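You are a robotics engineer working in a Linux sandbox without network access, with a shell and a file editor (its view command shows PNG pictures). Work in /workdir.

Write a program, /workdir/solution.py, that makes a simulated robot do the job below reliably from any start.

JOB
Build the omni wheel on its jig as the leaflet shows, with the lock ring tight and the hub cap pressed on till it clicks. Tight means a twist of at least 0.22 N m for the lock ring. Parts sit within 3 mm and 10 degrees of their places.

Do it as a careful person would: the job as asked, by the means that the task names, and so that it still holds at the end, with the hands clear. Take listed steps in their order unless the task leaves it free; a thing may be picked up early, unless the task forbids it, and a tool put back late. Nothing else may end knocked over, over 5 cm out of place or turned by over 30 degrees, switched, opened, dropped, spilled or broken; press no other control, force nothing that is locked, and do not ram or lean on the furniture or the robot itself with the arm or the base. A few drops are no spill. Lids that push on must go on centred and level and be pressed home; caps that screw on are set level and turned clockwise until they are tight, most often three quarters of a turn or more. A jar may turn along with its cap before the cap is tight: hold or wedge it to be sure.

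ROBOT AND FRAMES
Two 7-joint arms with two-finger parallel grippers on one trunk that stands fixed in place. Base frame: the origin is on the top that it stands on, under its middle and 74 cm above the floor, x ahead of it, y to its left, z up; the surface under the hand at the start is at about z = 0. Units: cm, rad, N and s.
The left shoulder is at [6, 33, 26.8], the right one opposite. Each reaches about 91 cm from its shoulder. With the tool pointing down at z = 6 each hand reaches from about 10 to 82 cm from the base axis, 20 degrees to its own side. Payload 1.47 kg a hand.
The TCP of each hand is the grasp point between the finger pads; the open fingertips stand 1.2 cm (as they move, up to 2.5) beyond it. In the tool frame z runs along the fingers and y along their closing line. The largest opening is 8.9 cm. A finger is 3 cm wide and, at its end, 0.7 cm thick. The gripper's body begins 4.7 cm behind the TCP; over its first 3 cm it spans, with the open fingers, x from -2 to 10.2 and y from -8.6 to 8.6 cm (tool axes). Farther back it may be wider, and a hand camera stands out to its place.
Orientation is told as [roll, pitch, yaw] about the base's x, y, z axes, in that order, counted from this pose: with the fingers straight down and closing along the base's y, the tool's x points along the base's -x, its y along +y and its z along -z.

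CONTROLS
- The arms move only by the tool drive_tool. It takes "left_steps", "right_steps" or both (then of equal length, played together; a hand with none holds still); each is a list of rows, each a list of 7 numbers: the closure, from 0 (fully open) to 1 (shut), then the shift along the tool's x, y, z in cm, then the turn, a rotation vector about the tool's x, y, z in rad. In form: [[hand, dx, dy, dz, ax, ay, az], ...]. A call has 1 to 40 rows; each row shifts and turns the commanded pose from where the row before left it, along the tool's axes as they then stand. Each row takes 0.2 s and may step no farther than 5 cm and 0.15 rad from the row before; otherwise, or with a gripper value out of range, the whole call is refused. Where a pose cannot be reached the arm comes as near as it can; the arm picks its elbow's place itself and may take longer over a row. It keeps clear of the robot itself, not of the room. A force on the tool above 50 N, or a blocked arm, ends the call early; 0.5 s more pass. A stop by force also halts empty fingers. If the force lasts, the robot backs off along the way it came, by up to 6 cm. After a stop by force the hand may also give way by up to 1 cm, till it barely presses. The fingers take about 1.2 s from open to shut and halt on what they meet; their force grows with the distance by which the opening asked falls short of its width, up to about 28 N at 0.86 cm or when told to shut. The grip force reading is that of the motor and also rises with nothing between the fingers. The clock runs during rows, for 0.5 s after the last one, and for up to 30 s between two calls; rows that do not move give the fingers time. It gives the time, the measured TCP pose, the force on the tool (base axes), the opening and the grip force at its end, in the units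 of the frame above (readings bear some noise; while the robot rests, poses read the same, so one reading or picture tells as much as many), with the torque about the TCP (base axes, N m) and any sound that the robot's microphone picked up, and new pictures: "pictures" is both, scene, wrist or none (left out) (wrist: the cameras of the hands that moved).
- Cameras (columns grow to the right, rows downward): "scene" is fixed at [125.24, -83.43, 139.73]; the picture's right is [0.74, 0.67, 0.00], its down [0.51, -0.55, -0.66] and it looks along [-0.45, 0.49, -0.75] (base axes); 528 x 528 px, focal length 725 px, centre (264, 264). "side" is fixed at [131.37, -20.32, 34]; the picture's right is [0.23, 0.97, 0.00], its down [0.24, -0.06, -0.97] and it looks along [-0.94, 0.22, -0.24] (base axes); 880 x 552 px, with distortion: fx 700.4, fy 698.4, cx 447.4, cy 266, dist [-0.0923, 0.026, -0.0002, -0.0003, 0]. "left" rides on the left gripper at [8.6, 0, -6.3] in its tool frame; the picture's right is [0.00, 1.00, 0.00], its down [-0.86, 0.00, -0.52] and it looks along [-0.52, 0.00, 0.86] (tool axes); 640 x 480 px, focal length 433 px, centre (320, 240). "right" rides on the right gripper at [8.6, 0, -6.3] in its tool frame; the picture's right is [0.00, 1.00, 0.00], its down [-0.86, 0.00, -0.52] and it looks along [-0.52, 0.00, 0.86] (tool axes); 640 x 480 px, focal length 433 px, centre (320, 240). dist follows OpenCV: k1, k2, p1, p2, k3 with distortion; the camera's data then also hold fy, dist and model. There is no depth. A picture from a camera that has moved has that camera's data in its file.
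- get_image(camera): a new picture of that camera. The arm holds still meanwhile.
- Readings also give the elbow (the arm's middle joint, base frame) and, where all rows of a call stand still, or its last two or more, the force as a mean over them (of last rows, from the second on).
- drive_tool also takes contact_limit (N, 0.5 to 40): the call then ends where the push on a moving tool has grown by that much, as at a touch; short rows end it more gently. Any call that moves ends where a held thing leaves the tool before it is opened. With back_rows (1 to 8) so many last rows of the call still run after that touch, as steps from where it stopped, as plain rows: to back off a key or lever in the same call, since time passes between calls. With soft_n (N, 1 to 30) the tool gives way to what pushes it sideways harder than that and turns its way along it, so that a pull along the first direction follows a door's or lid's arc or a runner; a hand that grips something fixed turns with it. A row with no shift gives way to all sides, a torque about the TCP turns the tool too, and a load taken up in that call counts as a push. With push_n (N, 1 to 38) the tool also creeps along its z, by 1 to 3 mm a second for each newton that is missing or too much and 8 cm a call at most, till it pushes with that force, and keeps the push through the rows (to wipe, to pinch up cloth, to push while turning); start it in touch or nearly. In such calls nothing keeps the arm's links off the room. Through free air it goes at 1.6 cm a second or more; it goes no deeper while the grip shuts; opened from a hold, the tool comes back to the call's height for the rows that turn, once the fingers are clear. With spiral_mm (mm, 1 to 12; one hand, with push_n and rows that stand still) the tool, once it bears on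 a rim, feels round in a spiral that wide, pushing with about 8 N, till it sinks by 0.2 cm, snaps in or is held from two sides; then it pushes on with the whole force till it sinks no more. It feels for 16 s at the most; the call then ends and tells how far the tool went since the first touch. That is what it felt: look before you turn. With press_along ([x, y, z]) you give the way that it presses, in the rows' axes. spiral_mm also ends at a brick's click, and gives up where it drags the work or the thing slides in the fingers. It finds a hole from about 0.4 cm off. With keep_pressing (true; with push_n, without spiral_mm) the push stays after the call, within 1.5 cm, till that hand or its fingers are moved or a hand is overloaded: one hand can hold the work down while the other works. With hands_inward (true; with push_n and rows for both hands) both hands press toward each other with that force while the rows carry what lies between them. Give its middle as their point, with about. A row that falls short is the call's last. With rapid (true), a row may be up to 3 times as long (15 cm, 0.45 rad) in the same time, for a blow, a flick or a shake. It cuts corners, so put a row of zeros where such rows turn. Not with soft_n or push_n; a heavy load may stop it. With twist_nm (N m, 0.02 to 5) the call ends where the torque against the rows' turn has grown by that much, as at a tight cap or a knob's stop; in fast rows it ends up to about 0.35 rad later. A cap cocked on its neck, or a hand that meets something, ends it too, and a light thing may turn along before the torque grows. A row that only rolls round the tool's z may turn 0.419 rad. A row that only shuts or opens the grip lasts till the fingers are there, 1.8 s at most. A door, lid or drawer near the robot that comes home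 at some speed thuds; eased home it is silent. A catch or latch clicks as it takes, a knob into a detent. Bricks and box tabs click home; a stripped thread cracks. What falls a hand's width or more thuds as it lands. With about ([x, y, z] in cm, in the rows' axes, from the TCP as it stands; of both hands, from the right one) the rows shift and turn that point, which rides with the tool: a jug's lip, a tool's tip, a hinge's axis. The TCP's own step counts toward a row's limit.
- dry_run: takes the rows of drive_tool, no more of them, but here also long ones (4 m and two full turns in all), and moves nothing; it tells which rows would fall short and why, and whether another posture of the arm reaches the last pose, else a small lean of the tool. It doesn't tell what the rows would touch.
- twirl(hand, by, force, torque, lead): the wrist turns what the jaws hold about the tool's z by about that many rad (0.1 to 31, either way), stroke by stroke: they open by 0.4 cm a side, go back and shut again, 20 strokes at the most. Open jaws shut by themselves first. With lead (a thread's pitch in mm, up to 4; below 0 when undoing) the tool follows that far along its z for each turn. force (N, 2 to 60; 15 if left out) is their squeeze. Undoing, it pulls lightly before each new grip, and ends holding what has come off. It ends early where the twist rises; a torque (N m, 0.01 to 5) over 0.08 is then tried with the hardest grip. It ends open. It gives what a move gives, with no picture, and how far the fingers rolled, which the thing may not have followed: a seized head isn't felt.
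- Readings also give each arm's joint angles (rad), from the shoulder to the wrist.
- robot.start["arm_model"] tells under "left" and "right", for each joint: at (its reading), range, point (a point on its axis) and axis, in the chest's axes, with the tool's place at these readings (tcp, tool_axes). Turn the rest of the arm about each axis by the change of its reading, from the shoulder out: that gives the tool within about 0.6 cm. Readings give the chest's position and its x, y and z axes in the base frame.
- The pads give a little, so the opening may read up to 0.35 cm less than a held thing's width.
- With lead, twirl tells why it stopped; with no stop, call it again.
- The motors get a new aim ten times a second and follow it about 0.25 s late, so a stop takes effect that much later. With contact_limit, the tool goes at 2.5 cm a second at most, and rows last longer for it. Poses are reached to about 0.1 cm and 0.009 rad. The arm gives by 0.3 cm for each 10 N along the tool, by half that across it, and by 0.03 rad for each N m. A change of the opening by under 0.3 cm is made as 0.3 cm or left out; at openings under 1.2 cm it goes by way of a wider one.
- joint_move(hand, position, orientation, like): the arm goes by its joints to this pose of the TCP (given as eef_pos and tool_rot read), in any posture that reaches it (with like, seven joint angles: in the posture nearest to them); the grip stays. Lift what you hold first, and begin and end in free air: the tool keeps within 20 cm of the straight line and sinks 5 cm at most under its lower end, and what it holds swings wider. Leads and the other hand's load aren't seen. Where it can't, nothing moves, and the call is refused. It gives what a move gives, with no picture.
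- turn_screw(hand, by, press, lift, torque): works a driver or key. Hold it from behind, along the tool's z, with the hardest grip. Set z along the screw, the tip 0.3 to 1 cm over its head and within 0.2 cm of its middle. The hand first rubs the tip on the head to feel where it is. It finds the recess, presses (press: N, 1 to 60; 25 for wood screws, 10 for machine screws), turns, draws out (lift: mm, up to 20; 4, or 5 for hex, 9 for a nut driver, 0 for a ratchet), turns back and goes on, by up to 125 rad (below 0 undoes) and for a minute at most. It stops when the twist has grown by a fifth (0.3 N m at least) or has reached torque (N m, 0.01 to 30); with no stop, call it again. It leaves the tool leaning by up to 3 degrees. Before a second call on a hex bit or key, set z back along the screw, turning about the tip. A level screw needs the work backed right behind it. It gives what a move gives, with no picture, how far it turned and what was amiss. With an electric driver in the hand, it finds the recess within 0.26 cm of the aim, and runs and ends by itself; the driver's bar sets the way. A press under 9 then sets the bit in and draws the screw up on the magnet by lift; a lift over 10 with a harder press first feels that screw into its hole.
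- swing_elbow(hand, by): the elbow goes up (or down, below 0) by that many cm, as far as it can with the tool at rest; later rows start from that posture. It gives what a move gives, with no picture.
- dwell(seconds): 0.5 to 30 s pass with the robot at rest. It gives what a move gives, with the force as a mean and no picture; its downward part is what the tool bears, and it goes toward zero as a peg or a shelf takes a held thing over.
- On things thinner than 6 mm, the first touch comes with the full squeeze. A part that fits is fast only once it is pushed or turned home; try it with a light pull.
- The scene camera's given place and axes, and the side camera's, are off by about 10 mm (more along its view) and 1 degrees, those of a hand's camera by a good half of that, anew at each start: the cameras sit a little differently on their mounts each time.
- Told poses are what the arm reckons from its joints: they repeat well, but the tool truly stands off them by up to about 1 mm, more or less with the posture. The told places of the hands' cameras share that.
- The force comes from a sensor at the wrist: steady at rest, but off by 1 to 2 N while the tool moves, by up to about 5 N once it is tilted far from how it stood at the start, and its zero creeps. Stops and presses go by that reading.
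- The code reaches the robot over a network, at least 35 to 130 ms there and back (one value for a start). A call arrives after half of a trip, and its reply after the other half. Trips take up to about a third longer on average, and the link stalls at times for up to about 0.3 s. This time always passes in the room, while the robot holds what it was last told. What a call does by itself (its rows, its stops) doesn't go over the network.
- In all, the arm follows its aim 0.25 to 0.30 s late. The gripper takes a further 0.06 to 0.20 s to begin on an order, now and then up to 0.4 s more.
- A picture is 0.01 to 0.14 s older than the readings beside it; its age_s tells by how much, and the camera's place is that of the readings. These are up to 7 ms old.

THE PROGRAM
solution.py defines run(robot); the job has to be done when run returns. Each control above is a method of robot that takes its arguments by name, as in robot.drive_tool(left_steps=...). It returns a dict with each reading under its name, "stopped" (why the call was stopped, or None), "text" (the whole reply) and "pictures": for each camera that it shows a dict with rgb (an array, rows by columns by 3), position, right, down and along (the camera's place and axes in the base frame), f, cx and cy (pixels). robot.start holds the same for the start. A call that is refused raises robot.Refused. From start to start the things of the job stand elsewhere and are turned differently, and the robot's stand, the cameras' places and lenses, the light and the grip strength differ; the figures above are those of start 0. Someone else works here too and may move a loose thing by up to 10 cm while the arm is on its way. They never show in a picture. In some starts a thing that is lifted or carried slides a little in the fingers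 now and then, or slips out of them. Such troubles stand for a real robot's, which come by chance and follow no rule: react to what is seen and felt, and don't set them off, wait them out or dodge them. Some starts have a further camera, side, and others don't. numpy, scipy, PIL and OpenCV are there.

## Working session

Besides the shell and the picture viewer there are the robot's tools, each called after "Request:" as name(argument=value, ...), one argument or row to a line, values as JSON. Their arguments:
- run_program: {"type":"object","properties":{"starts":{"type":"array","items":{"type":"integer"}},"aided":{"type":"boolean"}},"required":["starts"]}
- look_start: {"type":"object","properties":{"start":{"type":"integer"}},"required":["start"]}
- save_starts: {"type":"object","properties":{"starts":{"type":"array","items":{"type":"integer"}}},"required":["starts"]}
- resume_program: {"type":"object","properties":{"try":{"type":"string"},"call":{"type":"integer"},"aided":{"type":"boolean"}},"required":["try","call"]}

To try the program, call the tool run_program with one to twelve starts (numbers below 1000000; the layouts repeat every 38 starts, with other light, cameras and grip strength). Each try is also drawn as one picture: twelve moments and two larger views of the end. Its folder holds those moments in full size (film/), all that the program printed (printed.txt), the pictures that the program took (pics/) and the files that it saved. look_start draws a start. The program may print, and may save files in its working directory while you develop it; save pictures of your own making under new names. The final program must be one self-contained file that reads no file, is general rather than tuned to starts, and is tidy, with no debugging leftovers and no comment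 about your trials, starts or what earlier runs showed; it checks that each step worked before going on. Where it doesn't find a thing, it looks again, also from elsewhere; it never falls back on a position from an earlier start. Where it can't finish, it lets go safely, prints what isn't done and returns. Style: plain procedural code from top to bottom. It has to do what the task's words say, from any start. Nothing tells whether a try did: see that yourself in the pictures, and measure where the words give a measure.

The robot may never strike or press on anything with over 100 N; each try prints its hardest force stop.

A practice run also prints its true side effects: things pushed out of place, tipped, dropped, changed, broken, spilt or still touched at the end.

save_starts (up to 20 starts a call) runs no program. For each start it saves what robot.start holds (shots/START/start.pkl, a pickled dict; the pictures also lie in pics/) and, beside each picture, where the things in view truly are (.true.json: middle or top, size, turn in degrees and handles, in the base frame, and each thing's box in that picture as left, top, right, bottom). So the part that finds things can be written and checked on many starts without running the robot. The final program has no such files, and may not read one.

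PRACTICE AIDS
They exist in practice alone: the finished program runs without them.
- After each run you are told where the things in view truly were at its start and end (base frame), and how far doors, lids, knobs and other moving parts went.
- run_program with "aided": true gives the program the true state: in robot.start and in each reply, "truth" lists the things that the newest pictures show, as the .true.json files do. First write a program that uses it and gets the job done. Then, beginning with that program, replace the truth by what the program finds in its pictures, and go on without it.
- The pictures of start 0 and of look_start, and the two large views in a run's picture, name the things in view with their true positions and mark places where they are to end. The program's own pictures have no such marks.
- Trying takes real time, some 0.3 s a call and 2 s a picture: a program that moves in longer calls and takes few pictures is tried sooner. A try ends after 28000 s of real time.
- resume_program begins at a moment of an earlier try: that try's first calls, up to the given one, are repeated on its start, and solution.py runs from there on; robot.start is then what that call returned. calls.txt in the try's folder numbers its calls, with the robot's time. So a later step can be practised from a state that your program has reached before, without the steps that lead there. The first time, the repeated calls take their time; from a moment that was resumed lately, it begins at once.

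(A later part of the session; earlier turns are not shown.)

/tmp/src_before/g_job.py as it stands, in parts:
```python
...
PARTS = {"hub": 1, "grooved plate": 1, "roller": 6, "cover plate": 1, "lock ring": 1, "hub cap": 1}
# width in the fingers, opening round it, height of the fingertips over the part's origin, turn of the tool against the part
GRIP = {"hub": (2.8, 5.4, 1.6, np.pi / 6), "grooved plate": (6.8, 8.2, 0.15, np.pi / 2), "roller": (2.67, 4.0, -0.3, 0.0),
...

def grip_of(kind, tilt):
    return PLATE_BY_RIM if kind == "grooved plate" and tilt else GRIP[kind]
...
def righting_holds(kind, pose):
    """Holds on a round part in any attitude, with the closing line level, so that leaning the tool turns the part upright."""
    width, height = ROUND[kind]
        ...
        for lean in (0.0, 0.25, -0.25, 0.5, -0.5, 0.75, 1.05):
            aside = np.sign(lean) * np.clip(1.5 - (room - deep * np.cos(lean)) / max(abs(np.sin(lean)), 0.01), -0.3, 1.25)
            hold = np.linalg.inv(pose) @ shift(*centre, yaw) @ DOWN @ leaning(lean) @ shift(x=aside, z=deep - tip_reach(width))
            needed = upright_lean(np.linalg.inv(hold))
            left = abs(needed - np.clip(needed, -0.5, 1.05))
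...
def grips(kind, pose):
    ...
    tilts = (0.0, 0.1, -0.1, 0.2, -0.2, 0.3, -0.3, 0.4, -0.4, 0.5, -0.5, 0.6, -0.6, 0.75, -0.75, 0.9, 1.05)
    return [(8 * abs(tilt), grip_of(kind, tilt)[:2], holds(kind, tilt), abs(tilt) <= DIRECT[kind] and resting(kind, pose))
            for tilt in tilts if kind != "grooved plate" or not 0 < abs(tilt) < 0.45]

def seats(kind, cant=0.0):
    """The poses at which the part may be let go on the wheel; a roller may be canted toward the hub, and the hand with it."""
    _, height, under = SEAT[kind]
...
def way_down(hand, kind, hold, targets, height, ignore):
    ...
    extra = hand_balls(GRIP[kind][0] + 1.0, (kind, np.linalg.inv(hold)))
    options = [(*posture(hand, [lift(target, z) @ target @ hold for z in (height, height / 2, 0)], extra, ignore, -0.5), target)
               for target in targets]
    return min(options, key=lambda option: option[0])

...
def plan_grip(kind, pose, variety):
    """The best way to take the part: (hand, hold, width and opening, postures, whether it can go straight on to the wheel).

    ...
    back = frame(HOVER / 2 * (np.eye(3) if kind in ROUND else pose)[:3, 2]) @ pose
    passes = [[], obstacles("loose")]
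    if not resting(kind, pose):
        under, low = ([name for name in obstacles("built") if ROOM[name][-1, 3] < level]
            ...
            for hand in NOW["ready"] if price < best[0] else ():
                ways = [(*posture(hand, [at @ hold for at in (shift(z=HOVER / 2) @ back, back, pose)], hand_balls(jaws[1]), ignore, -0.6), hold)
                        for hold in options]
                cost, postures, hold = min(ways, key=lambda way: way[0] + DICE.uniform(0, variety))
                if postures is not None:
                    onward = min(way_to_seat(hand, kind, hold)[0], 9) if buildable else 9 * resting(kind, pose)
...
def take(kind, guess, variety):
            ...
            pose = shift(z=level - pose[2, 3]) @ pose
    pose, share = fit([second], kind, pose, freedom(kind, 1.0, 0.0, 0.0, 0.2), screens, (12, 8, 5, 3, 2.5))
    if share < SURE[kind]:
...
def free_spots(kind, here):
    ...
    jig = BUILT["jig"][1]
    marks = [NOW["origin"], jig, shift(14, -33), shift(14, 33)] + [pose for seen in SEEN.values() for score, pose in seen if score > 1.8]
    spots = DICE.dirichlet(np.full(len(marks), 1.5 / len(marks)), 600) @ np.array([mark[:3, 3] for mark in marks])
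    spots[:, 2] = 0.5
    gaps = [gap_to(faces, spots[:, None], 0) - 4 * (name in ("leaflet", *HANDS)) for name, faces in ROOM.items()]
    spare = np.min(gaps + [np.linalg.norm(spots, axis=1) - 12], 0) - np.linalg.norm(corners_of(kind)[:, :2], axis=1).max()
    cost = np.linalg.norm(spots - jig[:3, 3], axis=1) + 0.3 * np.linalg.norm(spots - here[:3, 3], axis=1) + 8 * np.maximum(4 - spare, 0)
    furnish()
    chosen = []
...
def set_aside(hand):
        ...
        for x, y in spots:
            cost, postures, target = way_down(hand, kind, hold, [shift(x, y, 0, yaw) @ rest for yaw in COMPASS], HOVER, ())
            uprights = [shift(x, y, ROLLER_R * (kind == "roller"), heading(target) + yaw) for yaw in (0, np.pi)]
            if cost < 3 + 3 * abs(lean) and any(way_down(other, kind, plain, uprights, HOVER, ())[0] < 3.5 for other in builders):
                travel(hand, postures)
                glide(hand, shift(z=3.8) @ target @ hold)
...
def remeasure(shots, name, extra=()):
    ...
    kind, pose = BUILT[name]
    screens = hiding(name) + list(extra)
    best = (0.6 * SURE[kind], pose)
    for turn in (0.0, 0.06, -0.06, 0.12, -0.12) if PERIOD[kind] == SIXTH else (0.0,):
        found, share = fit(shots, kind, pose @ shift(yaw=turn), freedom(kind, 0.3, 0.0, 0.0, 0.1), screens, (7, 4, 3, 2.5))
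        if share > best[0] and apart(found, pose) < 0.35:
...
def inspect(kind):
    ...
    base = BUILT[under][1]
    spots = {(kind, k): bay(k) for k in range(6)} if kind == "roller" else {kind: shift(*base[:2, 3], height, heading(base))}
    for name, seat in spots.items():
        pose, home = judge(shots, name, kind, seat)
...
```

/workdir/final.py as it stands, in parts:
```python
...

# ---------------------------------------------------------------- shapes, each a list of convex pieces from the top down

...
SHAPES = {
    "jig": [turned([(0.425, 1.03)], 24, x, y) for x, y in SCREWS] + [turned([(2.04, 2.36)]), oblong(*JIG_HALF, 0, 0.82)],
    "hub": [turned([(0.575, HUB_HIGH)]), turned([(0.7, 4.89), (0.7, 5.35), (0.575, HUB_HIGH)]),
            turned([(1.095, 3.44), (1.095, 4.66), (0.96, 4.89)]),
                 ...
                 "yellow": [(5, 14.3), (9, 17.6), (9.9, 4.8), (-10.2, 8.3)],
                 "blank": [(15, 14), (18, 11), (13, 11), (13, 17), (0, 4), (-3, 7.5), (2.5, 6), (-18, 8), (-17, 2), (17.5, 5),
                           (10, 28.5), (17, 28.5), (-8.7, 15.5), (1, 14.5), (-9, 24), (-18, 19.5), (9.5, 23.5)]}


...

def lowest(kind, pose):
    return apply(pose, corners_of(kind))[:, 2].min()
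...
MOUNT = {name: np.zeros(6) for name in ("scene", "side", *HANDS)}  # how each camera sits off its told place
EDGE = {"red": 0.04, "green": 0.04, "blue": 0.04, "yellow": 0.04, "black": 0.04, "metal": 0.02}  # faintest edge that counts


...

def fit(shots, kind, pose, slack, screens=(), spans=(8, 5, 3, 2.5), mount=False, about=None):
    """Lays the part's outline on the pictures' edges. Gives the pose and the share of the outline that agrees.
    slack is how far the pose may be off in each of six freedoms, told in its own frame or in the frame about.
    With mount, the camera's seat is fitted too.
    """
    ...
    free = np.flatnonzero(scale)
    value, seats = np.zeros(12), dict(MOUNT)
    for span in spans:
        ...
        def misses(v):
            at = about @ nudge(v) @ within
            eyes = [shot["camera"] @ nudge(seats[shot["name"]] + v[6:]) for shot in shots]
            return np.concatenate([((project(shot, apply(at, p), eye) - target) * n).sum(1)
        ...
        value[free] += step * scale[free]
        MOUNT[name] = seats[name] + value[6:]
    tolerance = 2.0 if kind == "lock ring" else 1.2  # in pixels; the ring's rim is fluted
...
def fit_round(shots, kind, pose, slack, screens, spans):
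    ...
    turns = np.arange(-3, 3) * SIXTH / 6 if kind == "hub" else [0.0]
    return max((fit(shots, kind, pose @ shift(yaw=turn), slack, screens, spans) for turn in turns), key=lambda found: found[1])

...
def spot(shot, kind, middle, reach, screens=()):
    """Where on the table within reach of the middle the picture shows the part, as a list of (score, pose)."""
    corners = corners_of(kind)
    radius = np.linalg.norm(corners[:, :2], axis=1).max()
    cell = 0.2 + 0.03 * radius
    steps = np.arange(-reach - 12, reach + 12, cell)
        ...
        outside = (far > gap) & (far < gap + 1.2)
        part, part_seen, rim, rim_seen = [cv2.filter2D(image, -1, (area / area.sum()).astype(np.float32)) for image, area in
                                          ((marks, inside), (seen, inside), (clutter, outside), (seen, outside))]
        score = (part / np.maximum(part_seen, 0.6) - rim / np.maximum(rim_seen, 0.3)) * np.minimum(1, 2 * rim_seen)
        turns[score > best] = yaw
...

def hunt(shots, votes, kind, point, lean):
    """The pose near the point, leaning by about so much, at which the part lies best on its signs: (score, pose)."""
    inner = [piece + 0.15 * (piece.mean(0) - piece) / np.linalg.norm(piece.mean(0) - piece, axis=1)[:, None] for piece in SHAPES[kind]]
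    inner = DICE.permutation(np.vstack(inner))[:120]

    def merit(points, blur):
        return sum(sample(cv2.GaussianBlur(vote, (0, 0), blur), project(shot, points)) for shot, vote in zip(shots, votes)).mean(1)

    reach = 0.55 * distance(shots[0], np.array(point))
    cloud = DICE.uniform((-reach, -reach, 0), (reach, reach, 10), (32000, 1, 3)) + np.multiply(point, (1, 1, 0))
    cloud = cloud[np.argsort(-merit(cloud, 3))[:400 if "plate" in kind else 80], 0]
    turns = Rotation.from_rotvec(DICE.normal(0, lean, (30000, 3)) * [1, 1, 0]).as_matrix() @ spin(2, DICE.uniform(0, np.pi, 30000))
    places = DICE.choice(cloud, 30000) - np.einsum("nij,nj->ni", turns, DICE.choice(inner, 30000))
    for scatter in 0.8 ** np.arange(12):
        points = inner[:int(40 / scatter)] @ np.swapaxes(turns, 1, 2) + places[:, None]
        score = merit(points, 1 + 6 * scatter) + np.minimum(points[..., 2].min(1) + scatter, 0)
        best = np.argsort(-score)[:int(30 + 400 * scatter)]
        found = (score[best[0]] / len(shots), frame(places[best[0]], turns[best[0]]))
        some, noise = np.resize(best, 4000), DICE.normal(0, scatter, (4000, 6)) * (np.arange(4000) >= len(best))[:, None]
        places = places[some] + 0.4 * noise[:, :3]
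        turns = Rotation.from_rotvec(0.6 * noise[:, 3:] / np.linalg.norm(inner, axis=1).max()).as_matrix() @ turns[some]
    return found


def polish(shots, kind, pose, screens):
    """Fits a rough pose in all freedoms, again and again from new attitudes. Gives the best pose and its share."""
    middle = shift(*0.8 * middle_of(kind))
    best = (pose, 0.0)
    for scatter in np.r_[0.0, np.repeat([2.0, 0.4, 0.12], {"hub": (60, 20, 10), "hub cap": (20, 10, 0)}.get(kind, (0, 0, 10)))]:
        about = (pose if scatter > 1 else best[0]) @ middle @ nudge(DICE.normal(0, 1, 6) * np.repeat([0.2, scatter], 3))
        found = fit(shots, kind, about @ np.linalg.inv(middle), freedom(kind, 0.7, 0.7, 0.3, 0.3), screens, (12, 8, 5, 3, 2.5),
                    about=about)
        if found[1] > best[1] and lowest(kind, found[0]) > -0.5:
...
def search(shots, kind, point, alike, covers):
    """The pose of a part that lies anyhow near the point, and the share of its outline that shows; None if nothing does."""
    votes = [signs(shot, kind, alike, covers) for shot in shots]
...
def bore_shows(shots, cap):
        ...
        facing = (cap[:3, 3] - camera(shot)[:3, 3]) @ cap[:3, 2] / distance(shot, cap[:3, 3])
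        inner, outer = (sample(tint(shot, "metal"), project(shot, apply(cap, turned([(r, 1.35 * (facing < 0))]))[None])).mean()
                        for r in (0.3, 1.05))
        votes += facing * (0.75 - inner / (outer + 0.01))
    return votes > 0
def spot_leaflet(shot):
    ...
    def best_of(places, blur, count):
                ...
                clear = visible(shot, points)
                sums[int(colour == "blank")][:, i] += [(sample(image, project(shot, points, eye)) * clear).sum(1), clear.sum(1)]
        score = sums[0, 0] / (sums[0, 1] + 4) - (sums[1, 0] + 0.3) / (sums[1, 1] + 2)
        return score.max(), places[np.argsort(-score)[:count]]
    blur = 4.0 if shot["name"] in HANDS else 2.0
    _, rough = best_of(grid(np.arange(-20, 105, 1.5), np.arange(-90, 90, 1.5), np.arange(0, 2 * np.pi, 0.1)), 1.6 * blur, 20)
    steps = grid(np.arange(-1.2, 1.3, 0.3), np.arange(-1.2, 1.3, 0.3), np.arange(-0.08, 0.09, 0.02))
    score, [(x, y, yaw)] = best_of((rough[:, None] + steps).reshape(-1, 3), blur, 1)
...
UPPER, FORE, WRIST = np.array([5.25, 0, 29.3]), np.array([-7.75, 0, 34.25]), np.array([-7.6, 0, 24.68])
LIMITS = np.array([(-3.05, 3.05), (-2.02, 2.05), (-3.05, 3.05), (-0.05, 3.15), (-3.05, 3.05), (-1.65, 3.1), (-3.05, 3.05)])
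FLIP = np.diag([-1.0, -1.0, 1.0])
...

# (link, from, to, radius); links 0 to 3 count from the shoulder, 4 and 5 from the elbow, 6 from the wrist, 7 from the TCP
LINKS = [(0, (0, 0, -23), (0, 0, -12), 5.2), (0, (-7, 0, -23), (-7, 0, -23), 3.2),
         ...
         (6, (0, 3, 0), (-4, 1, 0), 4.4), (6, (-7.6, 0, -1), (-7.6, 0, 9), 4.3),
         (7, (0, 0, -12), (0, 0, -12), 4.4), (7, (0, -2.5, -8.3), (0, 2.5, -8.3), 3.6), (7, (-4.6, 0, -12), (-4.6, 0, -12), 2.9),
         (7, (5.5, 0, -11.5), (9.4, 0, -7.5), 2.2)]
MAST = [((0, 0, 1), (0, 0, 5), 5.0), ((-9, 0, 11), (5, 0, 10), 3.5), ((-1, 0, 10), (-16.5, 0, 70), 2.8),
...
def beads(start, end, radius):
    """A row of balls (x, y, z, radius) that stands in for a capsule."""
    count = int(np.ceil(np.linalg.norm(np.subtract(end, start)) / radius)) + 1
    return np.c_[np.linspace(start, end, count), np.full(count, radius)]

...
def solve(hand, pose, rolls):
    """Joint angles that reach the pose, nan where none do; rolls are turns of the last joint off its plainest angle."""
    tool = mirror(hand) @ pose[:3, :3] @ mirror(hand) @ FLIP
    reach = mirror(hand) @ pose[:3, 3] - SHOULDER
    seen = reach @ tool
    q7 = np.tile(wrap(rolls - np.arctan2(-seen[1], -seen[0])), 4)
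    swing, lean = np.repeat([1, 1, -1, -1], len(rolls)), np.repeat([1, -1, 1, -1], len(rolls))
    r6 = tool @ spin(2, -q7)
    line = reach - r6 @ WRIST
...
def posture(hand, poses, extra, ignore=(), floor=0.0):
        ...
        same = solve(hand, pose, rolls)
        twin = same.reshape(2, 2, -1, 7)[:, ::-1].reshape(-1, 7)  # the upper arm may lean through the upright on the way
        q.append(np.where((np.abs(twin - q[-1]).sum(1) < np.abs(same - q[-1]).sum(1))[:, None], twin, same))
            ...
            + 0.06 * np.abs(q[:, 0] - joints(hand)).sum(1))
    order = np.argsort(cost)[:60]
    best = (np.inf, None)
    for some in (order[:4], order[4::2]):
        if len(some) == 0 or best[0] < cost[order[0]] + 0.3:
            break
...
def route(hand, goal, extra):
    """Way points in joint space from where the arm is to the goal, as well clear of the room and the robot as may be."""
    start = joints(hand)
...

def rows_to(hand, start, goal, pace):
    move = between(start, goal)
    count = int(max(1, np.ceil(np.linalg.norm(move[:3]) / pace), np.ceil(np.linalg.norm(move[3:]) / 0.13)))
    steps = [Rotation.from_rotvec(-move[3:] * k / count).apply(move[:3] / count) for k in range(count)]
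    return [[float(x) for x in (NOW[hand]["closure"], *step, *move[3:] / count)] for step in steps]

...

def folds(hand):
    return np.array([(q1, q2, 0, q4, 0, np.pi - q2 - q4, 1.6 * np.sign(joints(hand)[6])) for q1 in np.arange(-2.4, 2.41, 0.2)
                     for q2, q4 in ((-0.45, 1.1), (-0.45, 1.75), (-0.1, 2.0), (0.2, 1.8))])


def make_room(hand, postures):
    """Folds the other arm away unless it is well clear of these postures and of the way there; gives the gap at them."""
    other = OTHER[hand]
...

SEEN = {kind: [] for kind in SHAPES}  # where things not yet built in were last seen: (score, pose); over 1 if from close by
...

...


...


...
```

```bash
cd /workdir; cat > tidy1.py <<'EOF'
from ed import *
sub('b','# ---------------------------------------------------------------- shapes, each a list of convex pieces from the top down','# ---------------------------------------------------------------- shapes: lists of convex pieces, from the top down')
sub('b','''    "jig": [turned([(0.425, 1.03)], 24, x, y) for x, y in SCREWS] + [turned([(2.04, 2.36)]), oblong(*JIG_HALF, 0, 0.82)],
''','''    "jig": [*(turned([(0.425, 1.03)], 24, x, y) for x, y in SCREWS),
            turned([(2.04, 2.36)]), oblong(*JIG_HALF, 0, 0.82)],
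''')
sub('b','''                 "blank": [(15, 14), (18, 11), (13, 11), (13, 17), (0, 4), (-3, 7.5), (2.5, 6), (-18, 8), (-17, 2), (17.5, 5),
                           (10, 28.5), (17, 28.5), (-8.7, 15.5), (1, 14.5), (-9, 24), (-18, 19.5), (9.5, 23.5)]}''','''                 "blank": [(15, 14), (18, 11), (13, 11), (13, 17), (0, 4), (-3, 7.5), (2.5, 6), (-18, 8), (-17, 2),
                           (17.5, 5), (10, 28.5), (17, 28.5), (-8.7, 15.5), (1, 14.5), (-9, 24), (-18, 19.5),
                           (9.5, 23.5)]}''')
sub('c','''EDGE = {"red": 0.04, "green": 0.04, "blue": 0.04, "yellow": 0.04, "black": 0.04, "metal": 0.02}  # faintest edge that counts
''','''EDGE = {"red": 0.04, "green": 0.04, "blue": 0.04, "yellow": 0.04, "black": 0.04, "metal": 0.02}  # faintest that counts
NARROW, WIDE = (8, 5, 3, 2.5), (12, 8, 5, 3, 2.5)  # how many pixels a fit looks round for edges, step by step
''')
sub('c','spans=(8, 5, 3, 2.5), mount=False','spans=NARROW, mount=False')
sub('c','value, seats = np.zeros(12), dict(MOUNT)','value, mounts = np.zeros(12), dict(MOUNT)')
sub('c','nudge(seats[shot["name"]] + v[6:])','nudge(mounts[shot["name"]] + v[6:])')
sub('c','MOUNT[name] = seats[name] + value[6:]','MOUNT[name] = mounts[name] + value[6:]')
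sub('c',"With mount, the camera's seat is fitted too.","With mount, the way that the camera sits on its mount is fitted too.")
sub('c','''    return max((fit(shots, kind, pose @ shift(yaw=turn), slack, screens, spans) for turn in turns), key=lambda found: found[1])''','''    found = [fit(shots, kind, pose @ shift(yaw=turn), slack, screens, spans) for turn in turns]
    return max(found, key=lambda item: item[1])''')
sub('c','''        part, part_seen, rim, rim_seen = [cv2.filter2D(image, -1, (area / area.sum()).astype(np.float32)) for image, area in
                                          ((marks, inside), (seen, inside), (clutter, outside), (seen, outside))]
''','''        inside, outside = ((area / area.sum()).astype(np.float32) for area in (inside, outside))
        part, part_seen = (cv2.filter2D(image, -1, inside) for image in (marks, seen))
        rim, rim_seen = (cv2.filter2D(image, -1, outside) for image in (clutter, seen))
''')
swap('c','hunt','''def hunt(shots, votes, kind, point, lean):
    """The pose near the point, leaning by about so much, at which the part lies best on its signs: (score, pose)."""
    inward = np.vstack([piece.mean(0) - piece for piece in SHAPES[kind]])
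    inner = DICE.permutation(corners_of(kind) + 0.15 * inward / np.linalg.norm(inward, axis=1)[:, None])[:120]
    size = np.linalg.norm(inner, axis=1).max()

    def merit(points, blur):
        blurred = [cv2.GaussianBlur(vote, (0, 0), blur) for vote in votes]
        return sum(sample(vote, project(shot, points)) for shot, vote in zip(shots, blurred)).mean(1)

    reach = 0.55 * distance(shots[0], np.array(point))
    cloud = DICE.uniform((-reach, -reach, 0), (reach, reach, 10), (32000, 1, 3)) + np.multiply(point, (1, 1, 0))
    cloud = cloud[np.argsort(-merit(cloud, 3))[:400 if "plate" in kind else 80], 0]
    tilts = Rotation.from_rotvec(DICE.normal(0, lean, (30000, 3)) * [1, 1, 0]).as_matrix()
    turns = tilts @ spin(2, DICE.uniform(0, np.pi, 30000))
    origins = DICE.choice(cloud, 30000) - np.einsum("nij,nj->ni", turns, DICE.choice(inner, 30000))
    for scatter in 0.8 ** np.arange(12):
        points = inner[:int(40 / scatter)] @ np.swapaxes(turns, 1, 2) + origins[:, None]
        score = merit(points, 1 + 6 * scatter) + np.minimum(points[..., 2].min(1) + scatter, 0)
        best = np.argsort(-score)[:int(30 + 400 * scatter)]
        found = (score[best[0]] / len(shots), frame(origins[best[0]], turns[best[0]]))
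        some = np.resize(best, 4000)
        noise = DICE.normal(0, scatter, (4000, 6)) * (np.arange(4000) >= len(best))[:, None]
        origins = origins[some] + 0.4 * noise[:, :3]
        turns = Rotation.from_rotvec(0.6 * noise[:, 3:] / size).as_matrix() @ turns[some]
    return found''')
sub('c','''    for scatter in np.r_[0.0, np.repeat([2.0, 0.4, 0.12], {"hub": (60, 20, 10), "hub cap": (20, 10, 0)}.get(kind, (0, 0, 10)))]:
''','''    slack = freedom(kind, 0.7, 0.7, 0.3, 0.3)
    rounds = {"hub": (60, 20, 10), "hub cap": (20, 10, 0)}.get(kind, (0, 0, 10))
    for scatter in np.r_[0.0, np.repeat([2.0, 0.4, 0.12], rounds)]:
''')
sub('c','''freedom(kind, 0.7, 0.7, 0.3, 0.3), screens, (12, 8, 5, 3, 2.5),
                    about=about)''','slack, screens, WIDE, about=about)')
sub('c','"""The pose of a part that lies anyhow near the point, and the share of its outline that shows; None if nothing does."""','"""The pose of a part that lies anyhow near the point (None if there is none), and how much of its outline shows."""')
sub('c','''        inner, outer = (sample(tint(shot, "metal"), project(shot, apply(cap, turned([(r, 1.35 * (facing < 0))]))[None])).mean()
                        for r in (0.3, 1.05))
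''','''        circles = np.array([apply(cap, turned([(r, 1.35 * (facing < 0))])) for r in (0.3, 1.05)])
        inner, outer = sample(tint(shot, "metal"), project(shot, circles)).mean(1)
''')
sub('c','''                sums[int(colour == "blank")][:, i] += [(sample(image, project(shot, points, eye)) * clear).sum(1), clear.sum(1)]
''','''                inked = sample(image, project(shot, points, eye)) * clear
                sums[int(colour == "blank")][:, i] += [inked.sum(1), clear.sum(1)]
''')
sub('c','''    _, rough = best_of(grid(np.arange(-20, 105, 1.5), np.arange(-90, 90, 1.5), np.arange(0, 2 * np.pi, 0.1)), 1.6 * blur, 20)
''','''    anywhere = grid(np.arange(-20, 105, 1.5), np.arange(-90, 90, 1.5), np.arange(0, 2 * np.pi, 0.1))
    _, rough = best_of(anywhere, 1.6 * blur, 20)
''')
sub('d','''LIMITS = np.array([(-3.05, 3.05), (-2.02, 2.05), (-3.05, 3.05), (-0.05, 3.15), (-3.05, 3.05), (-1.65, 3.1), (-3.05, 3.05)])''','''LIMITS = np.array([(-3.05, -2.02, -3.05, -0.05, -3.05, -1.65, -3.05), (3.05, 2.05, 3.05, 3.15, 3.05, 3.1, 3.05)]).T''')
sub('d','# (link, from, to, radius); links 0 to 3 count from the shoulder, 4 and 5 from the elbow, 6 from the wrist, 7 from the TCP','# (link, from, to, radius); links 0-3 count from the shoulder, 4-5 from the elbow, 6 from the wrist, 7 from the TCP')
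sub('d','''(7, (0, 2.5, -8.3)''' if 0 else '''3.6), (7, (-4.6, 0, -12), (-4.6, 0, -12), 2.9),
         (7, (5.5''','''3.6),
         (7, (-4.6, 0, -12), (-4.6, 0, -12), 2.9), (7, (5.5''')
sub('d','# the upper arm may lean through the upright on the way','# the upper arm may pass through the upright')
sub('d','"""Way points in joint space from where the arm is to the goal, as well clear of the room and the robot as may be."""','"""Joint angles that lead from where the arm is to the goal, as well clear of the room and the robot as may be."""')
sub('d','''    count = int(np.ceil(np.linalg.norm(np.subtract(end, start)) / radius)) + 1
    return np.c_[np.linspace(start, end, count), np.full(count, radius)]''','''    number = int(np.ceil(np.linalg.norm(np.subtract(end, start)) / radius)) + 1
    return np.c_[np.linspace(start, end, number), np.full(number, radius)]''')
sub('d','''    tool = mirror(hand) @ pose[:3, :3] @ mirror(hand) @ FLIP''','''    r7 = mirror(hand) @ pose[:3, :3] @ mirror(hand) @ FLIP''')
sub('d','seen = reach @ tool','seen = reach @ r7'); sub('d','r6 = tool @ spin','r6 = r7 @ spin')
sub('d','''    order = np.argsort(cost)[:60]''','''    ranks = np.argsort(cost)[:60]''')
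sub('d','(order[:4], order[4::2])','(ranks[:4], ranks[4::2])'); sub('d','cost[order[0]]','cost[ranks[0]]')
swap('e','rows_to','''def rows_to(hand, start, goal, pace):
    move = between(start, goal)
    number = int(max(1, np.ceil(np.linalg.norm(move[:3]) / pace), np.ceil(np.linalg.norm(move[3:]) / 0.13)))
    steps = [Rotation.from_rotvec(-move[3:] * k / number).apply(move[:3] / number) for k in range(number)]
    return [[float(x) for x in (NOW[hand]["closure"], *step, *move[3:] / number)] for step in steps]''')
swap('e','folds','''def folds(hand):
    """Postures with the arm drawn in and the tool pointing down."""
    q7 = 1.6 * np.sign(joints(hand)[6])
    return np.array([(q1, q2, 0, q4, 0, np.pi - q2 - q4, q7) for q1 in np.arange(-2.4, 2.41, 0.2)
                     for q2, q4 in ((-0.45, 1.1), (-0.45, 1.75), (-0.1, 2.0), (0.2, 1.8))])''')
sub('e','"""Folds the other arm away unless it is well clear of these postures and of the way there; gives the gap at them."""','"""Folds the other arm away unless it is well clear of these postures and the way there; gives the gap at them."""')
sub('f','''SEEN = {kind: [] for kind in SHAPES}  # where things not yet built in were last seen: (score, pose); over 1 if from close by''','''SEEN = {kind: [] for kind in SHAPES}  # (score, pose) of the loose things; the score is over 1 if seen from close by''')
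sub('f','''    return [NOW["leaflet"]] + [piece for other, pose in BUILT.values() if other in alike for piece in pieces(other, pose, 1.1)]''','''    return [NOW["leaflet"]] + [piece for part in BUILT.values() if part[0] in alike for piece in pieces(*part, 1.1)]''')
sub('f','''            new = [(score + close, pose) for score, pose in spot(shot, kind, level @ middle, reach, screens_for(kind)) if score > 0.45]
''','''            found = spot(shot, kind, level @ middle, reach, screens_for(kind))
            new = [(score + close, pose) for score, pose in found if score > 0.45]
''')
sub('f','''                SEEN[kind] = new + [old for old in SEEN[kind] if not in_view(old[1]) and all(apart(old[1], p) > 3 for _, p in new)]
''','''                unseen = [old for old in SEEN[kind] if not in_view(old[1])]
                SEEN[kind] = new + [old for old in unseen if all(apart(old[1], pose) > 3 for _, pose in new)]
''')
sub('f','''            ROOM["built", name, top] = prism(pose, np.vstack([piece for piece in SHAPES[kind] if piece[:, 2].max() == top]), 0.2)
''','''            layer = np.vstack([piece for piece in SHAPES[kind] if piece[:, 2].max() == top])
            ROOM["built", name, top] = prism(pose, layer, 0.2)
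''')
sub('f','''    ROOM["leaflet"] = np.vstack([prism(leaflet, LEAFLET), np.r_[face[:3, 2], face[:3, 2] @ face[:3, 3]]]) + [0, 0, 0, margin]
''','''    slope = np.r_[face[:3, 2], face[:3, 2] @ face[:3, 3]]
    ROOM["leaflet"] = np.vstack([prism(leaflet, LEAFLET), slope]) + [0, 0, 0, margin]
''')
sub('f','''    ROOM["wall"] = -np.array([np.r_[back, max(back @ leaflet[:3, 3] + 13.5 - margin, (arms[:, :3] @ back + arms[:, 3]).max() + 0.5)]])
''','''    wall = max(back @ leaflet[:3, 3] + 13.5 - margin, (arms[:, :3] @ back + arms[:, 3]).max() + 0.5)
    ROOM["wall"] = -np.array([np.r_[back, wall]])
''')
sub('f','"""Further and further looks for something that was not found: from the fixed cameras, then from all over the table."""','"""Looks further and further for what was not found: from the fixed cameras, then from all over the table."""')
sub('f','''            upward = {"lock ring": guess[:3, 2] + [0, 0, 0.5], "grooved plate": np.array([0, 0, 1])}.get(kind, pose[:3, 2])
            return pose if pose[:3, 2] @ upward > 0 else turned_over(kind, pose)''','''            upward = {"lock ring": guess[:3, 2] + [0, 0, 0.5], "grooved plate": (0, 0, 1)}.get(kind, pose[:3, 2])
            return pose if pose[:3, 2] @ upward > 0 else turned_over(kind, pose)''')
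swap('f','locate','''def locate(shot, kind, guess):
    """The exact pose of a loose part near the guess, or None."""
    found = [(score, pose) for score, pose in spot(shot, kind, guess, 13, screens_for(kind)) if score > 0.35]
    screens, slack = hiding(), freedom(kind, 1.0, 1.0 * (kind == "roller"), 0.0, 0.2)
    for _, pose in sorted(found, key=lambda item: 0.02 * apart(item[1], guess) - item[0])[:2]:
        pose = snap(shot, kind, pose, 1.0, 0.08 if "plate" in kind else PERIOD[kind] / 2, screens)
        pose, share = fit_round([shot], kind, pose, slack, screens, NARROW)
        if share > SURE[kind]:
            return pose''')
sub('f','spans=(24, 18, 12, 8, 5, 3, 2.5), mount=True','spans=(24, 18, *WIDE), mount=True')
sub('f','''        shot = view(hands[0], guess[:3, 3], 32, sorted(COMPASS, key=lambda yaw: abs(wrap(yaw - heading(tool(hands[0]) @ DOWN)))))
''','''        yaws = sorted(COMPASS, key=lambda yaw: abs(wrap(yaw - heading(tool(hands[0]) @ DOWN))))
        shot = view(hands[0], guess[:3, 3], 32, yaws)
''')
s=open('src/g_job.py').read()
i=s.index('# width in the fingers'); j=s.index('def grip_of')
s=s[:i]+'''# width in the fingers, opening round it, height of the fingertips over the part's origin, turn of the tool on it
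GRIP = {"hub": (2.8, 5.4, 1.6, np.pi / 6), "grooved plate": (6.8, 8.2, 0.15, np.pi / 2),
        "roller": (2.67, 4.0, -0.3, 0.0), "cover plate": (4.28, 6.0, 0.55, 0.0),
        "lock ring": (4.55, 6.2, 0.25, 0.0), "hub cap": (2.76, 4.5, 0.4, 0.0)}
PLATE_BY_RIM = (4.8, 6.2, 0.3, np.pi / 2)  # leaning fingers reach the rim round the plate's hole with their corners
# width and height of the band by which a part is gripped after a fall
ROUND = {"hub": (4.38, 0.6), "lock ring": (4.55, 0.56), "hub cap": (2.76, 0.56)}
# the greatest lean of the fingers with which a part can be built in
DIRECT = {"hub": 0.35, "grooved plate": 0.0, "roller": 0.45, "cover plate": 0.25, "lock ring": 0.0, "hub cap": 0.25}
# heights of the part's origin where it first meets the wheel and where it comes to stand, and what it is aimed by
SEAT = {"hub": (JIG_POST, JIG_SEAT, "jig"), "grooved plate": (8.1, 3.7, "hub"),
        "roller": (5.3, 4.3, "grooved plate"), "cover plate": (8.1, 4.6, "grooved plate"),
        "lock ring": (8.1, 6.9, "cover plate"), "hub cap": (8.1, 8.0, "lock ring")}
HOME = {"lock ring": 6.0, "hub cap": 7.4}  # heights once screwed down or pressed on
STRUCK = {"grooved plate": "hub", "roller": "roller", "cover plate": "roller"}  # what a falling part may knock loose
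PITCH = 0.15
TWIST = 0.35  # N m, safely above the 0.22 that counts as tight
ROLLER_DROP = 0.7  # the spokes keep the fingers from going lower
CANT = 0.22
HOVER = 9.0


'''+s[j:]
s=s.replace('(12, 8, 5, 3, 2.5)','WIDE')
open('src/g_job.py','w').write(s)
sub('g','"""Holds on a round part in any attitude, with the closing line level, so that leaning the tool turns the part upright."""','"""Holds on a round part in any attitude; the closing line is level, so that leaning the tool turns it upright."""')
sub('g','''            aside = np.sign(lean) * np.clip(1.5 - (room - deep * np.cos(lean)) / max(abs(np.sin(lean)), 0.01), -0.3, 1.25)
            hold = np.linalg.inv(pose) @ shift(*centre, yaw) @ DOWN @ leaning(lean) @ shift(x=aside, z=deep - tip_reach(width))
''','''            overhang = (room - deep * np.cos(lean)) / max(abs(np.sin(lean)), 0.01)
            pads = shift(x=np.sign(lean) * np.clip(1.5 - overhang, -0.3, 1.25), z=deep - tip_reach(width))
            hold = np.linalg.inv(pose) @ shift(*centre, yaw) @ DOWN @ leaning(lean) @ pads
''')
sub('g','''    return [(8 * abs(tilt), grip_of(kind, tilt)[:2], holds(kind, tilt), abs(tilt) <= DIRECT[kind] and resting(kind, pose))
''','''    most = DIRECT[kind] if resting(kind, pose) else -1.0
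    return [(8 * abs(tilt), grip_of(kind, tilt)[:2], holds(kind, tilt), abs(tilt) <= most)
''')
sub('g','"""The poses at which the part may be let go on the wheel; a roller may be canted toward the hub, and the hand with it."""','"""The poses at which the part may be let go on the wheel; a roller and the hand may be canted toward the hub."""')
sub('g','''    options = [(*posture(hand, [lift(target, z) @ target @ hold for z in (height, height / 2, 0)], extra, ignore, -0.5), target)
               for target in targets]
''','''    ways = [[lift(target, z) @ target @ hold for z in (height, height / 2, 0)] for target in targets]
    options = [(*posture(hand, way, extra, ignore, -0.5), target) for way, target in zip(ways, targets)]
''')
sub('g','"""The best way to take the part: (hand, hold, width and opening, postures, whether it can go straight on to the wheel).','"""The best way to take the part: (hand, hold, width and opening, postures, whether it can be built in so held).')
sub('g','''    passes = [[], obstacles("loose")]
''','''    way, passes = (shift(z=HOVER / 2) @ back, back, pose), [[], obstacles("loose")]
''')
sub('g','''                ways = [(*posture(hand, [at @ hold for at in (shift(z=HOVER / 2) @ back, back, pose)], hand_balls(jaws[1]), ignore, -0.6), hold)
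                        for hold in options]
                cost, postures, hold = min(ways, key=lambda way: way[0] + DICE.uniform(0, variety))
''','''                reached = [(*posture(hand, [at @ hold for at in way], hand_balls(jaws[1]), ignore, -0.6), hold)
                           for hold in options]
                cost, postures, hold = min(reached, key=lambda option: option[0] + DICE.uniform(0, variety))
''')
sub('g','''            best = max(best, fit([shot], kind, slid @ load, slack, (), WIDE, about=slid), key=lambda item: item[1])''','''            best = max(best, fit([shot], kind, slid @ load, slack, (), WIDE, about=slid), key=lambda item: item[1])''')
sub('g','''    marks = [NOW["origin"], jig, shift(14, -33), shift(14, 33)] + [pose for seen in SEEN.values() for score, pose in seen if score > 1.8]
''','''    marks = [NOW["origin"], jig, shift(14, -33), shift(14, 33)]
    marks += [pose for seen in SEEN.values() for score, pose in seen if score > 1.8]
''')
sub('g','''    spare = np.min(gaps + [np.linalg.norm(spots, axis=1) - 12], 0) - np.linalg.norm(corners_of(kind)[:, :2], axis=1).max()
    cost = np.linalg.norm(spots - jig[:3, 3], axis=1) + 0.3 * np.linalg.norm(spots - here[:3, 3], axis=1) + 8 * np.maximum(4 - spare, 0)
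''','''    spare = np.min(gaps + [np.linalg.norm(spots, axis=1) - 12], 0) - radius_of(kind)
    cost = cdist(spots, [jig[:3, 3], here[:3, 3]]) @ (1, 0.3) + 8 * np.maximum(4 - spare, 0)
''')
sub('b','''def lowest(kind, pose):''','''def radius_of(kind):
    return np.linalg.norm(corners_of(kind)[:, :2], axis=1).max()


def lowest(kind, pose):''')
sub('c','''    corners = corners_of(kind)
    radius = np.linalg.norm(corners[:, :2], axis=1).max()
''','''    corners, radius = corners_of(kind), radius_of(kind)
''')
sub('g','''            cost, postures, target = way_down(hand, kind, hold, [shift(x, y, 0, yaw) @ rest for yaw in COMPASS], HOVER, ())
''','''            targets = [shift(x, y, 0, yaw) @ rest for yaw in COMPASS]
            cost, postures, target = way_down(hand, kind, hold, targets, HOVER, ())
''')
sub('g','''            if cost < 3 + 3 * abs(lean) and any(way_down(other, kind, plain, uprights, HOVER, ())[0] < 3.5 for other in builders):
''','''            onward = (way_down(other, kind, plain, uprights, HOVER, ())[0] for other in builders)
            if cost < 3 + 3 * abs(lean) and any(price < 3.5 for price in onward):
''')
sub('g','''    screens = hiding(name) + list(extra)
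''','''    screens, slack = hiding(name) + list(extra), freedom(kind, 0.3, 0.0, 0.0, 0.1)
''')
sub('g','pose @ shift(yaw=turn), freedom(kind, 0.3, 0.0, 0.0, 0.1), screens','pose @ shift(yaw=turn), slack, screens')
sub('g','''    spots = {(kind, k): bay(k) for k in range(6)} if kind == "roller" else {kind: shift(*base[:2, 3], height, heading(base))}
''','''    on_axis = shift(*base[:2, 3], height, heading(base))
    spots = {(kind, k): bay(k) for k in range(6)} if kind == "roller" else {kind: on_axis}
''')
EOF
PYTHONPATH=. python3 tidy1.py && python3 wrapl.py -v write; python3 build.py; python3 lint.py; awk 'length>120' final.py
```

```text
            value = np.minimum((0.5 - tint(shot, "metal")) / 0.12,
                               (0.3 - np.max([tint(shot, c) for c in hues], 0)) / 0.1)
    balls += [(0, s * (width / 2 + out), tip - back, r) for s in (-1, 1)
              for out, back, r in ((1.3, 4.6, 1.5), (2.4, 6.4, 1.8))]
            order("joint_move", hand=hand, position=pose[:3, 3].tolist(), orientation=angles.tolist(),
                  like=leg.tolist())
    found = [(shot["name"] in HANDS, score, pose) for shot in shots
             for score, pose in [spot_leaflet(shot)] if score > 0.42]
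        return [bay(k) @ frame((0, 0, ROLLER_DROP + 2.2 * cant), spin(0, -cant) @ spin(2, turn))
                for k in empty for turn in (0, np.pi)]
    return [shift(*base[:2, 3], height, heading(base) + yaw)
            for yaw in np.arange(0, 2 * np.pi - 0.01, PERIOD[kind] or np.pi / 12)]
1818 lines
unused {'beads'}
long lines 0
```

```bash
cd /workdir; for f in runs/02[4-7]_*/log.txt runs/03[45]_*/log.txt; do grep -H -B1 -A12 "slipped out\|shifted in" $f | grep -E "slipped|shifted|left the tool|examine" | grep -v INJ | sed 's/runs.//; s/.log.txt//; s/F \[.*T \[[^]]*\]//' | cut -c1-175; done | head -70
```

```text
025_start7-[132 t=238 r=198]     drive_tool {} (26.57 -5.46 5.92 y60.2 t0.3)  stopped in row 3 (left hand): the held thing left the tool
025_start7:[132 t=238 r=198] !! grooved plate: it slipped out of the fingers
025_start7-[157 t=282 r=235] examine grooved plate mid [27.94 -6.09  0.47] tilt 0 truth [([27.9, -6.1, 0.5], 0)]
026_start15-[144 t=261 r=469]     joint_move {} (33.11 7.18 11.07 y-1.5 t0.1)  stopped (left hand): the held thing left the tool
026_start15:[144 t=261 r=469] !! grooved plate: it slipped out of the fingers
026_start15-[177 t=316 r=554] examine grooved plate mid [33.29  6.87  0.47] tilt 0 truth [([33.2, 7.0, 0.5], 0)]
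026_start15-[205 t=362 r=595]     joint_move {} (35.77 -9.19 14.29 y-120.7 t0.2)  heard: thud | stopped (left hand): the held thing left the tool
026_start15:[205 t=362 r=595] !! grooved plate: it slipped out of the fingers
026_start15-[236 t=415 r=685] examine grooved plate mid [ 33.4  -12.     1.05] tilt 6 truth [([33.3, -11.9, 1.0], 5)]
026_start22-[62 t=127 r=197]     drive_tool {} (15.82 -22.41 13.04 y11.1 t0.3)  stopped in row 4 (left hand): the held thing left the tool
026_start22:[62 t=127 r=197] !! hub: it slipped out of the fingers
026_start27-[364 t=795 r=1359]     joint_move {} (26.06 -23.74 13.57 y-16.2 t0.4)  stopped (left hand): the held thing left the tool
026_start27:[364 t=795 r=1359] !! hub: it slipped out of the fingers
026_start27-[397 t=858 r=1457] examine hub mid [ 20.74 -22.18   2.81] tilt 0 truth [([20.8, -22.3, 2.8], 0)]
026_start27-[1138 t=1983 r=2567]     drive_tool {} (19.31 -19.41 11.49 y-30.2 t0.2)  stopped in row 4 (left hand): the held thing left the tool
026_start27:[1138 t=1983 r=2567] !! lock ring: it slipped out of the fingers
026_start27-[1163 t=2024 r=2612] examine lock ring mid [ 19.01 -19.49   0.6 ] tilt 1 truth [([19.1, -19.6, 0.6], 0)]
026_start3-[208 t=416 r=751]     drive_tool {} (54.94 9.33 6.95 y-150.0 t28.5)  stopped in row 3 (left hand): the held thing left the tool
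026_start3:[208 t=416 r=751] !! grooved plate: it slipped out of the fingers
026_start3-[231 t=455 r=812] examine grooved plate mid [54.87  9.26  0.46] tilt 0 truth [([54.9, 9.3, 0.5], 0)]
026_start3-[556 t=897 r=1241]     joint_move {} (74.58 -4.55 12.52 y26.2 t23.3)  heard: thud | stopped (right hand): the held thing left the tool
026_start3:[556 t=897 r=1241] !! cover plate: it slipped out of the fingers
026_start3-[580 t=934 r=1288] examine cover plate mid [77.01 -5.26  0.72] tilt 0 truth [([77.0, -5.3, 0.7], 0)]
026_start7-[652 t=1052 r=1277]     drive_tool {} (28.13 -7.66 11.46 y30.0 t0.3)  stopped in row 4 (right hand): the held thing left the tool
026_start7:[652 t=1052 r=1277] !! lock ring: it slipped out of the fingers
026_start7-[673 t=1086 r=1321] examine lock ring mid [28.09 -7.82  0.61] tilt 1 truth [([28.1, -7.8, 0.6], 0)]
027_start17-[470 t=725 r=1024]     joint_move {} (42.15 -9.62 14.98 y158.9 t0.8)  stopped (right hand): the held thing left the tool
027_start17:[470 t=725 r=1024] !! hub cap: it slipped out of the fingers
027_start17-[501 t=770 r=1077]   fit examine hub cap [100, 101, 102] (44.72 -10.17 5.33 y-107.6 t10.3) 0.67   err 0.02 0.13 0.53 tilt 16 
027_start17-[501 t=770 r=1077] examine hub cap mid [ 44.68 -10.3    6.07] tilt 10 truth [([44.7, -10.3, 6.1], 16)]
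027_start21-[67 t=125 r=220]     joint_move {} (-12.65 -73.72 28.08 y153.9 t0.2)  stopped (left hand): the held thing left the tool
027_start21:[67 t=125 r=220] !! hub: it slipped out of the fingers
027_start21-[101 t=181 r=291] examine hub mid [ 39.61 -21.34   2.82] tilt 1 truth [([39.5, -21.4, 2.8], 0)]
027_start21-[470 t=693 r=763]     joint_move {} (10.97 -17.37 11.59 y119.8 t0.3)  stopped (left hand): the held thing left the tool
027_start21:[470 t=693 r=763] !! lock ring: it slipped out of the fingers
027_start21-[512 t=757 r=821] examine lock ring mid [ 10.68 -17.39   0.58] tilt 0 truth [([10.6, -17.4, 0.6], 0)]
027_start22-[100 t=180 r=262]     joint_move {} (31.59 -14.93 14.27 y-120.2 t0.2)  stopped (left hand): the held thing left the tool
027_start22:[100 t=180 r=262] !! grooved plate: it slipped out of the fingers
027_start27-[340 t=481 r=530]     joint_move {} (36.85 -13.74 16.06 y104.5 t0.5)  heard: thud | stopped (right hand): the held thing left the tool
027_start27:[340 t=481 r=530] !! cover plate: it slipped out of the fingers
027_start27-[371 t=524 r=571] examine cover plate mid [37.67 -8.32  0.72] tilt 0 truth [([37.7, -8.3, 0.7], 0)]
027_start7-[346 t=514 r=547]     drive_tool {} (55.24 27.72 11.94 y110.4 t0.1)  stopped in row 4 (left hand): the held thing left the tool
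027_start7:[346 t=514 r=547] !! cover plate: it slipped out of the fingers
027_start7-[369 t=549 r=582] examine cover plate mid [55.17 27.66  0.71] tilt 0 truth [([55.2, 27.6, 0.7], 0)]
027_start7-[396 t=592 r=616]     joint_move {} (51.61 24.40 14.13 y-9.4 t2.6)  heard: thud | stopped (left hand): the held thing left the tool
027_start7:[396 t=592 r=616] !! cover plate: it slipped out of the fingers
027_start7-[428 t=640 r=661] examine cover plate mid [51.64 23.31  0.71] tilt 0 truth [([51.7, 23.2, 0.7], 0)]
027_start8-[48 t=104 r=183]     drive_tool {} (73.83 3.62 13.20 y-48.7 t11.4)  stopped in row 4 (left hand): the held thing left the tool
027_start8:[48 t=104 r=183] !! hub: it slipped out of the fingers
027_start8-[71 t=151 r=253] examine hub mid [73.61  3.15  2.81] tilt 0 truth [([73.6, 3.1, 2.8], 0)]
035_start41-[93 t=171 r=384]     joint_move {} (78.11 9.60 15.65 y-76.4 t22.2)  stopped (left hand): the held thing left the tool
035_start41:[93 t=171 r=384] !! grooved plate: it slipped out of the fingers
035_start41-[114 t=205 r=439] examine grooved plate mid [78.89 12.96  0.47] tilt 0 truth [([78.9, 13.0, 0.5], 0)]
035_start41-[428 t=609 r=819]     joint_move {} (50.05 -6.45 15.02 y0.3 t0.4)  stopped (right hand): the held thing left the tool
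035_start41:[428 t=609 r=819] !! cover plate: it slipped out of the fingers
035_start41-[457 t=652 r=861] examine cover plate mid [49.95 -4.82  7.95] tilt 29 truth [([50.0, -4.8, 8.0], 30)]
035_start62-[55 t=119 r=316]     joint_move {} (32.96 -17.32 13.34 y-70.4 t0.2)  heard: thud | stopped (right hand): the held thing left the tool
035_start62:[55 t=119 r=316] !! hub: it slipped out of the fingers
035_start62-[84 t=172 r=411] examine hub mid [ 31.78 -18.38   2.81] tilt 0 truth [([31.7, -18.4, 2.8], 0)]
```

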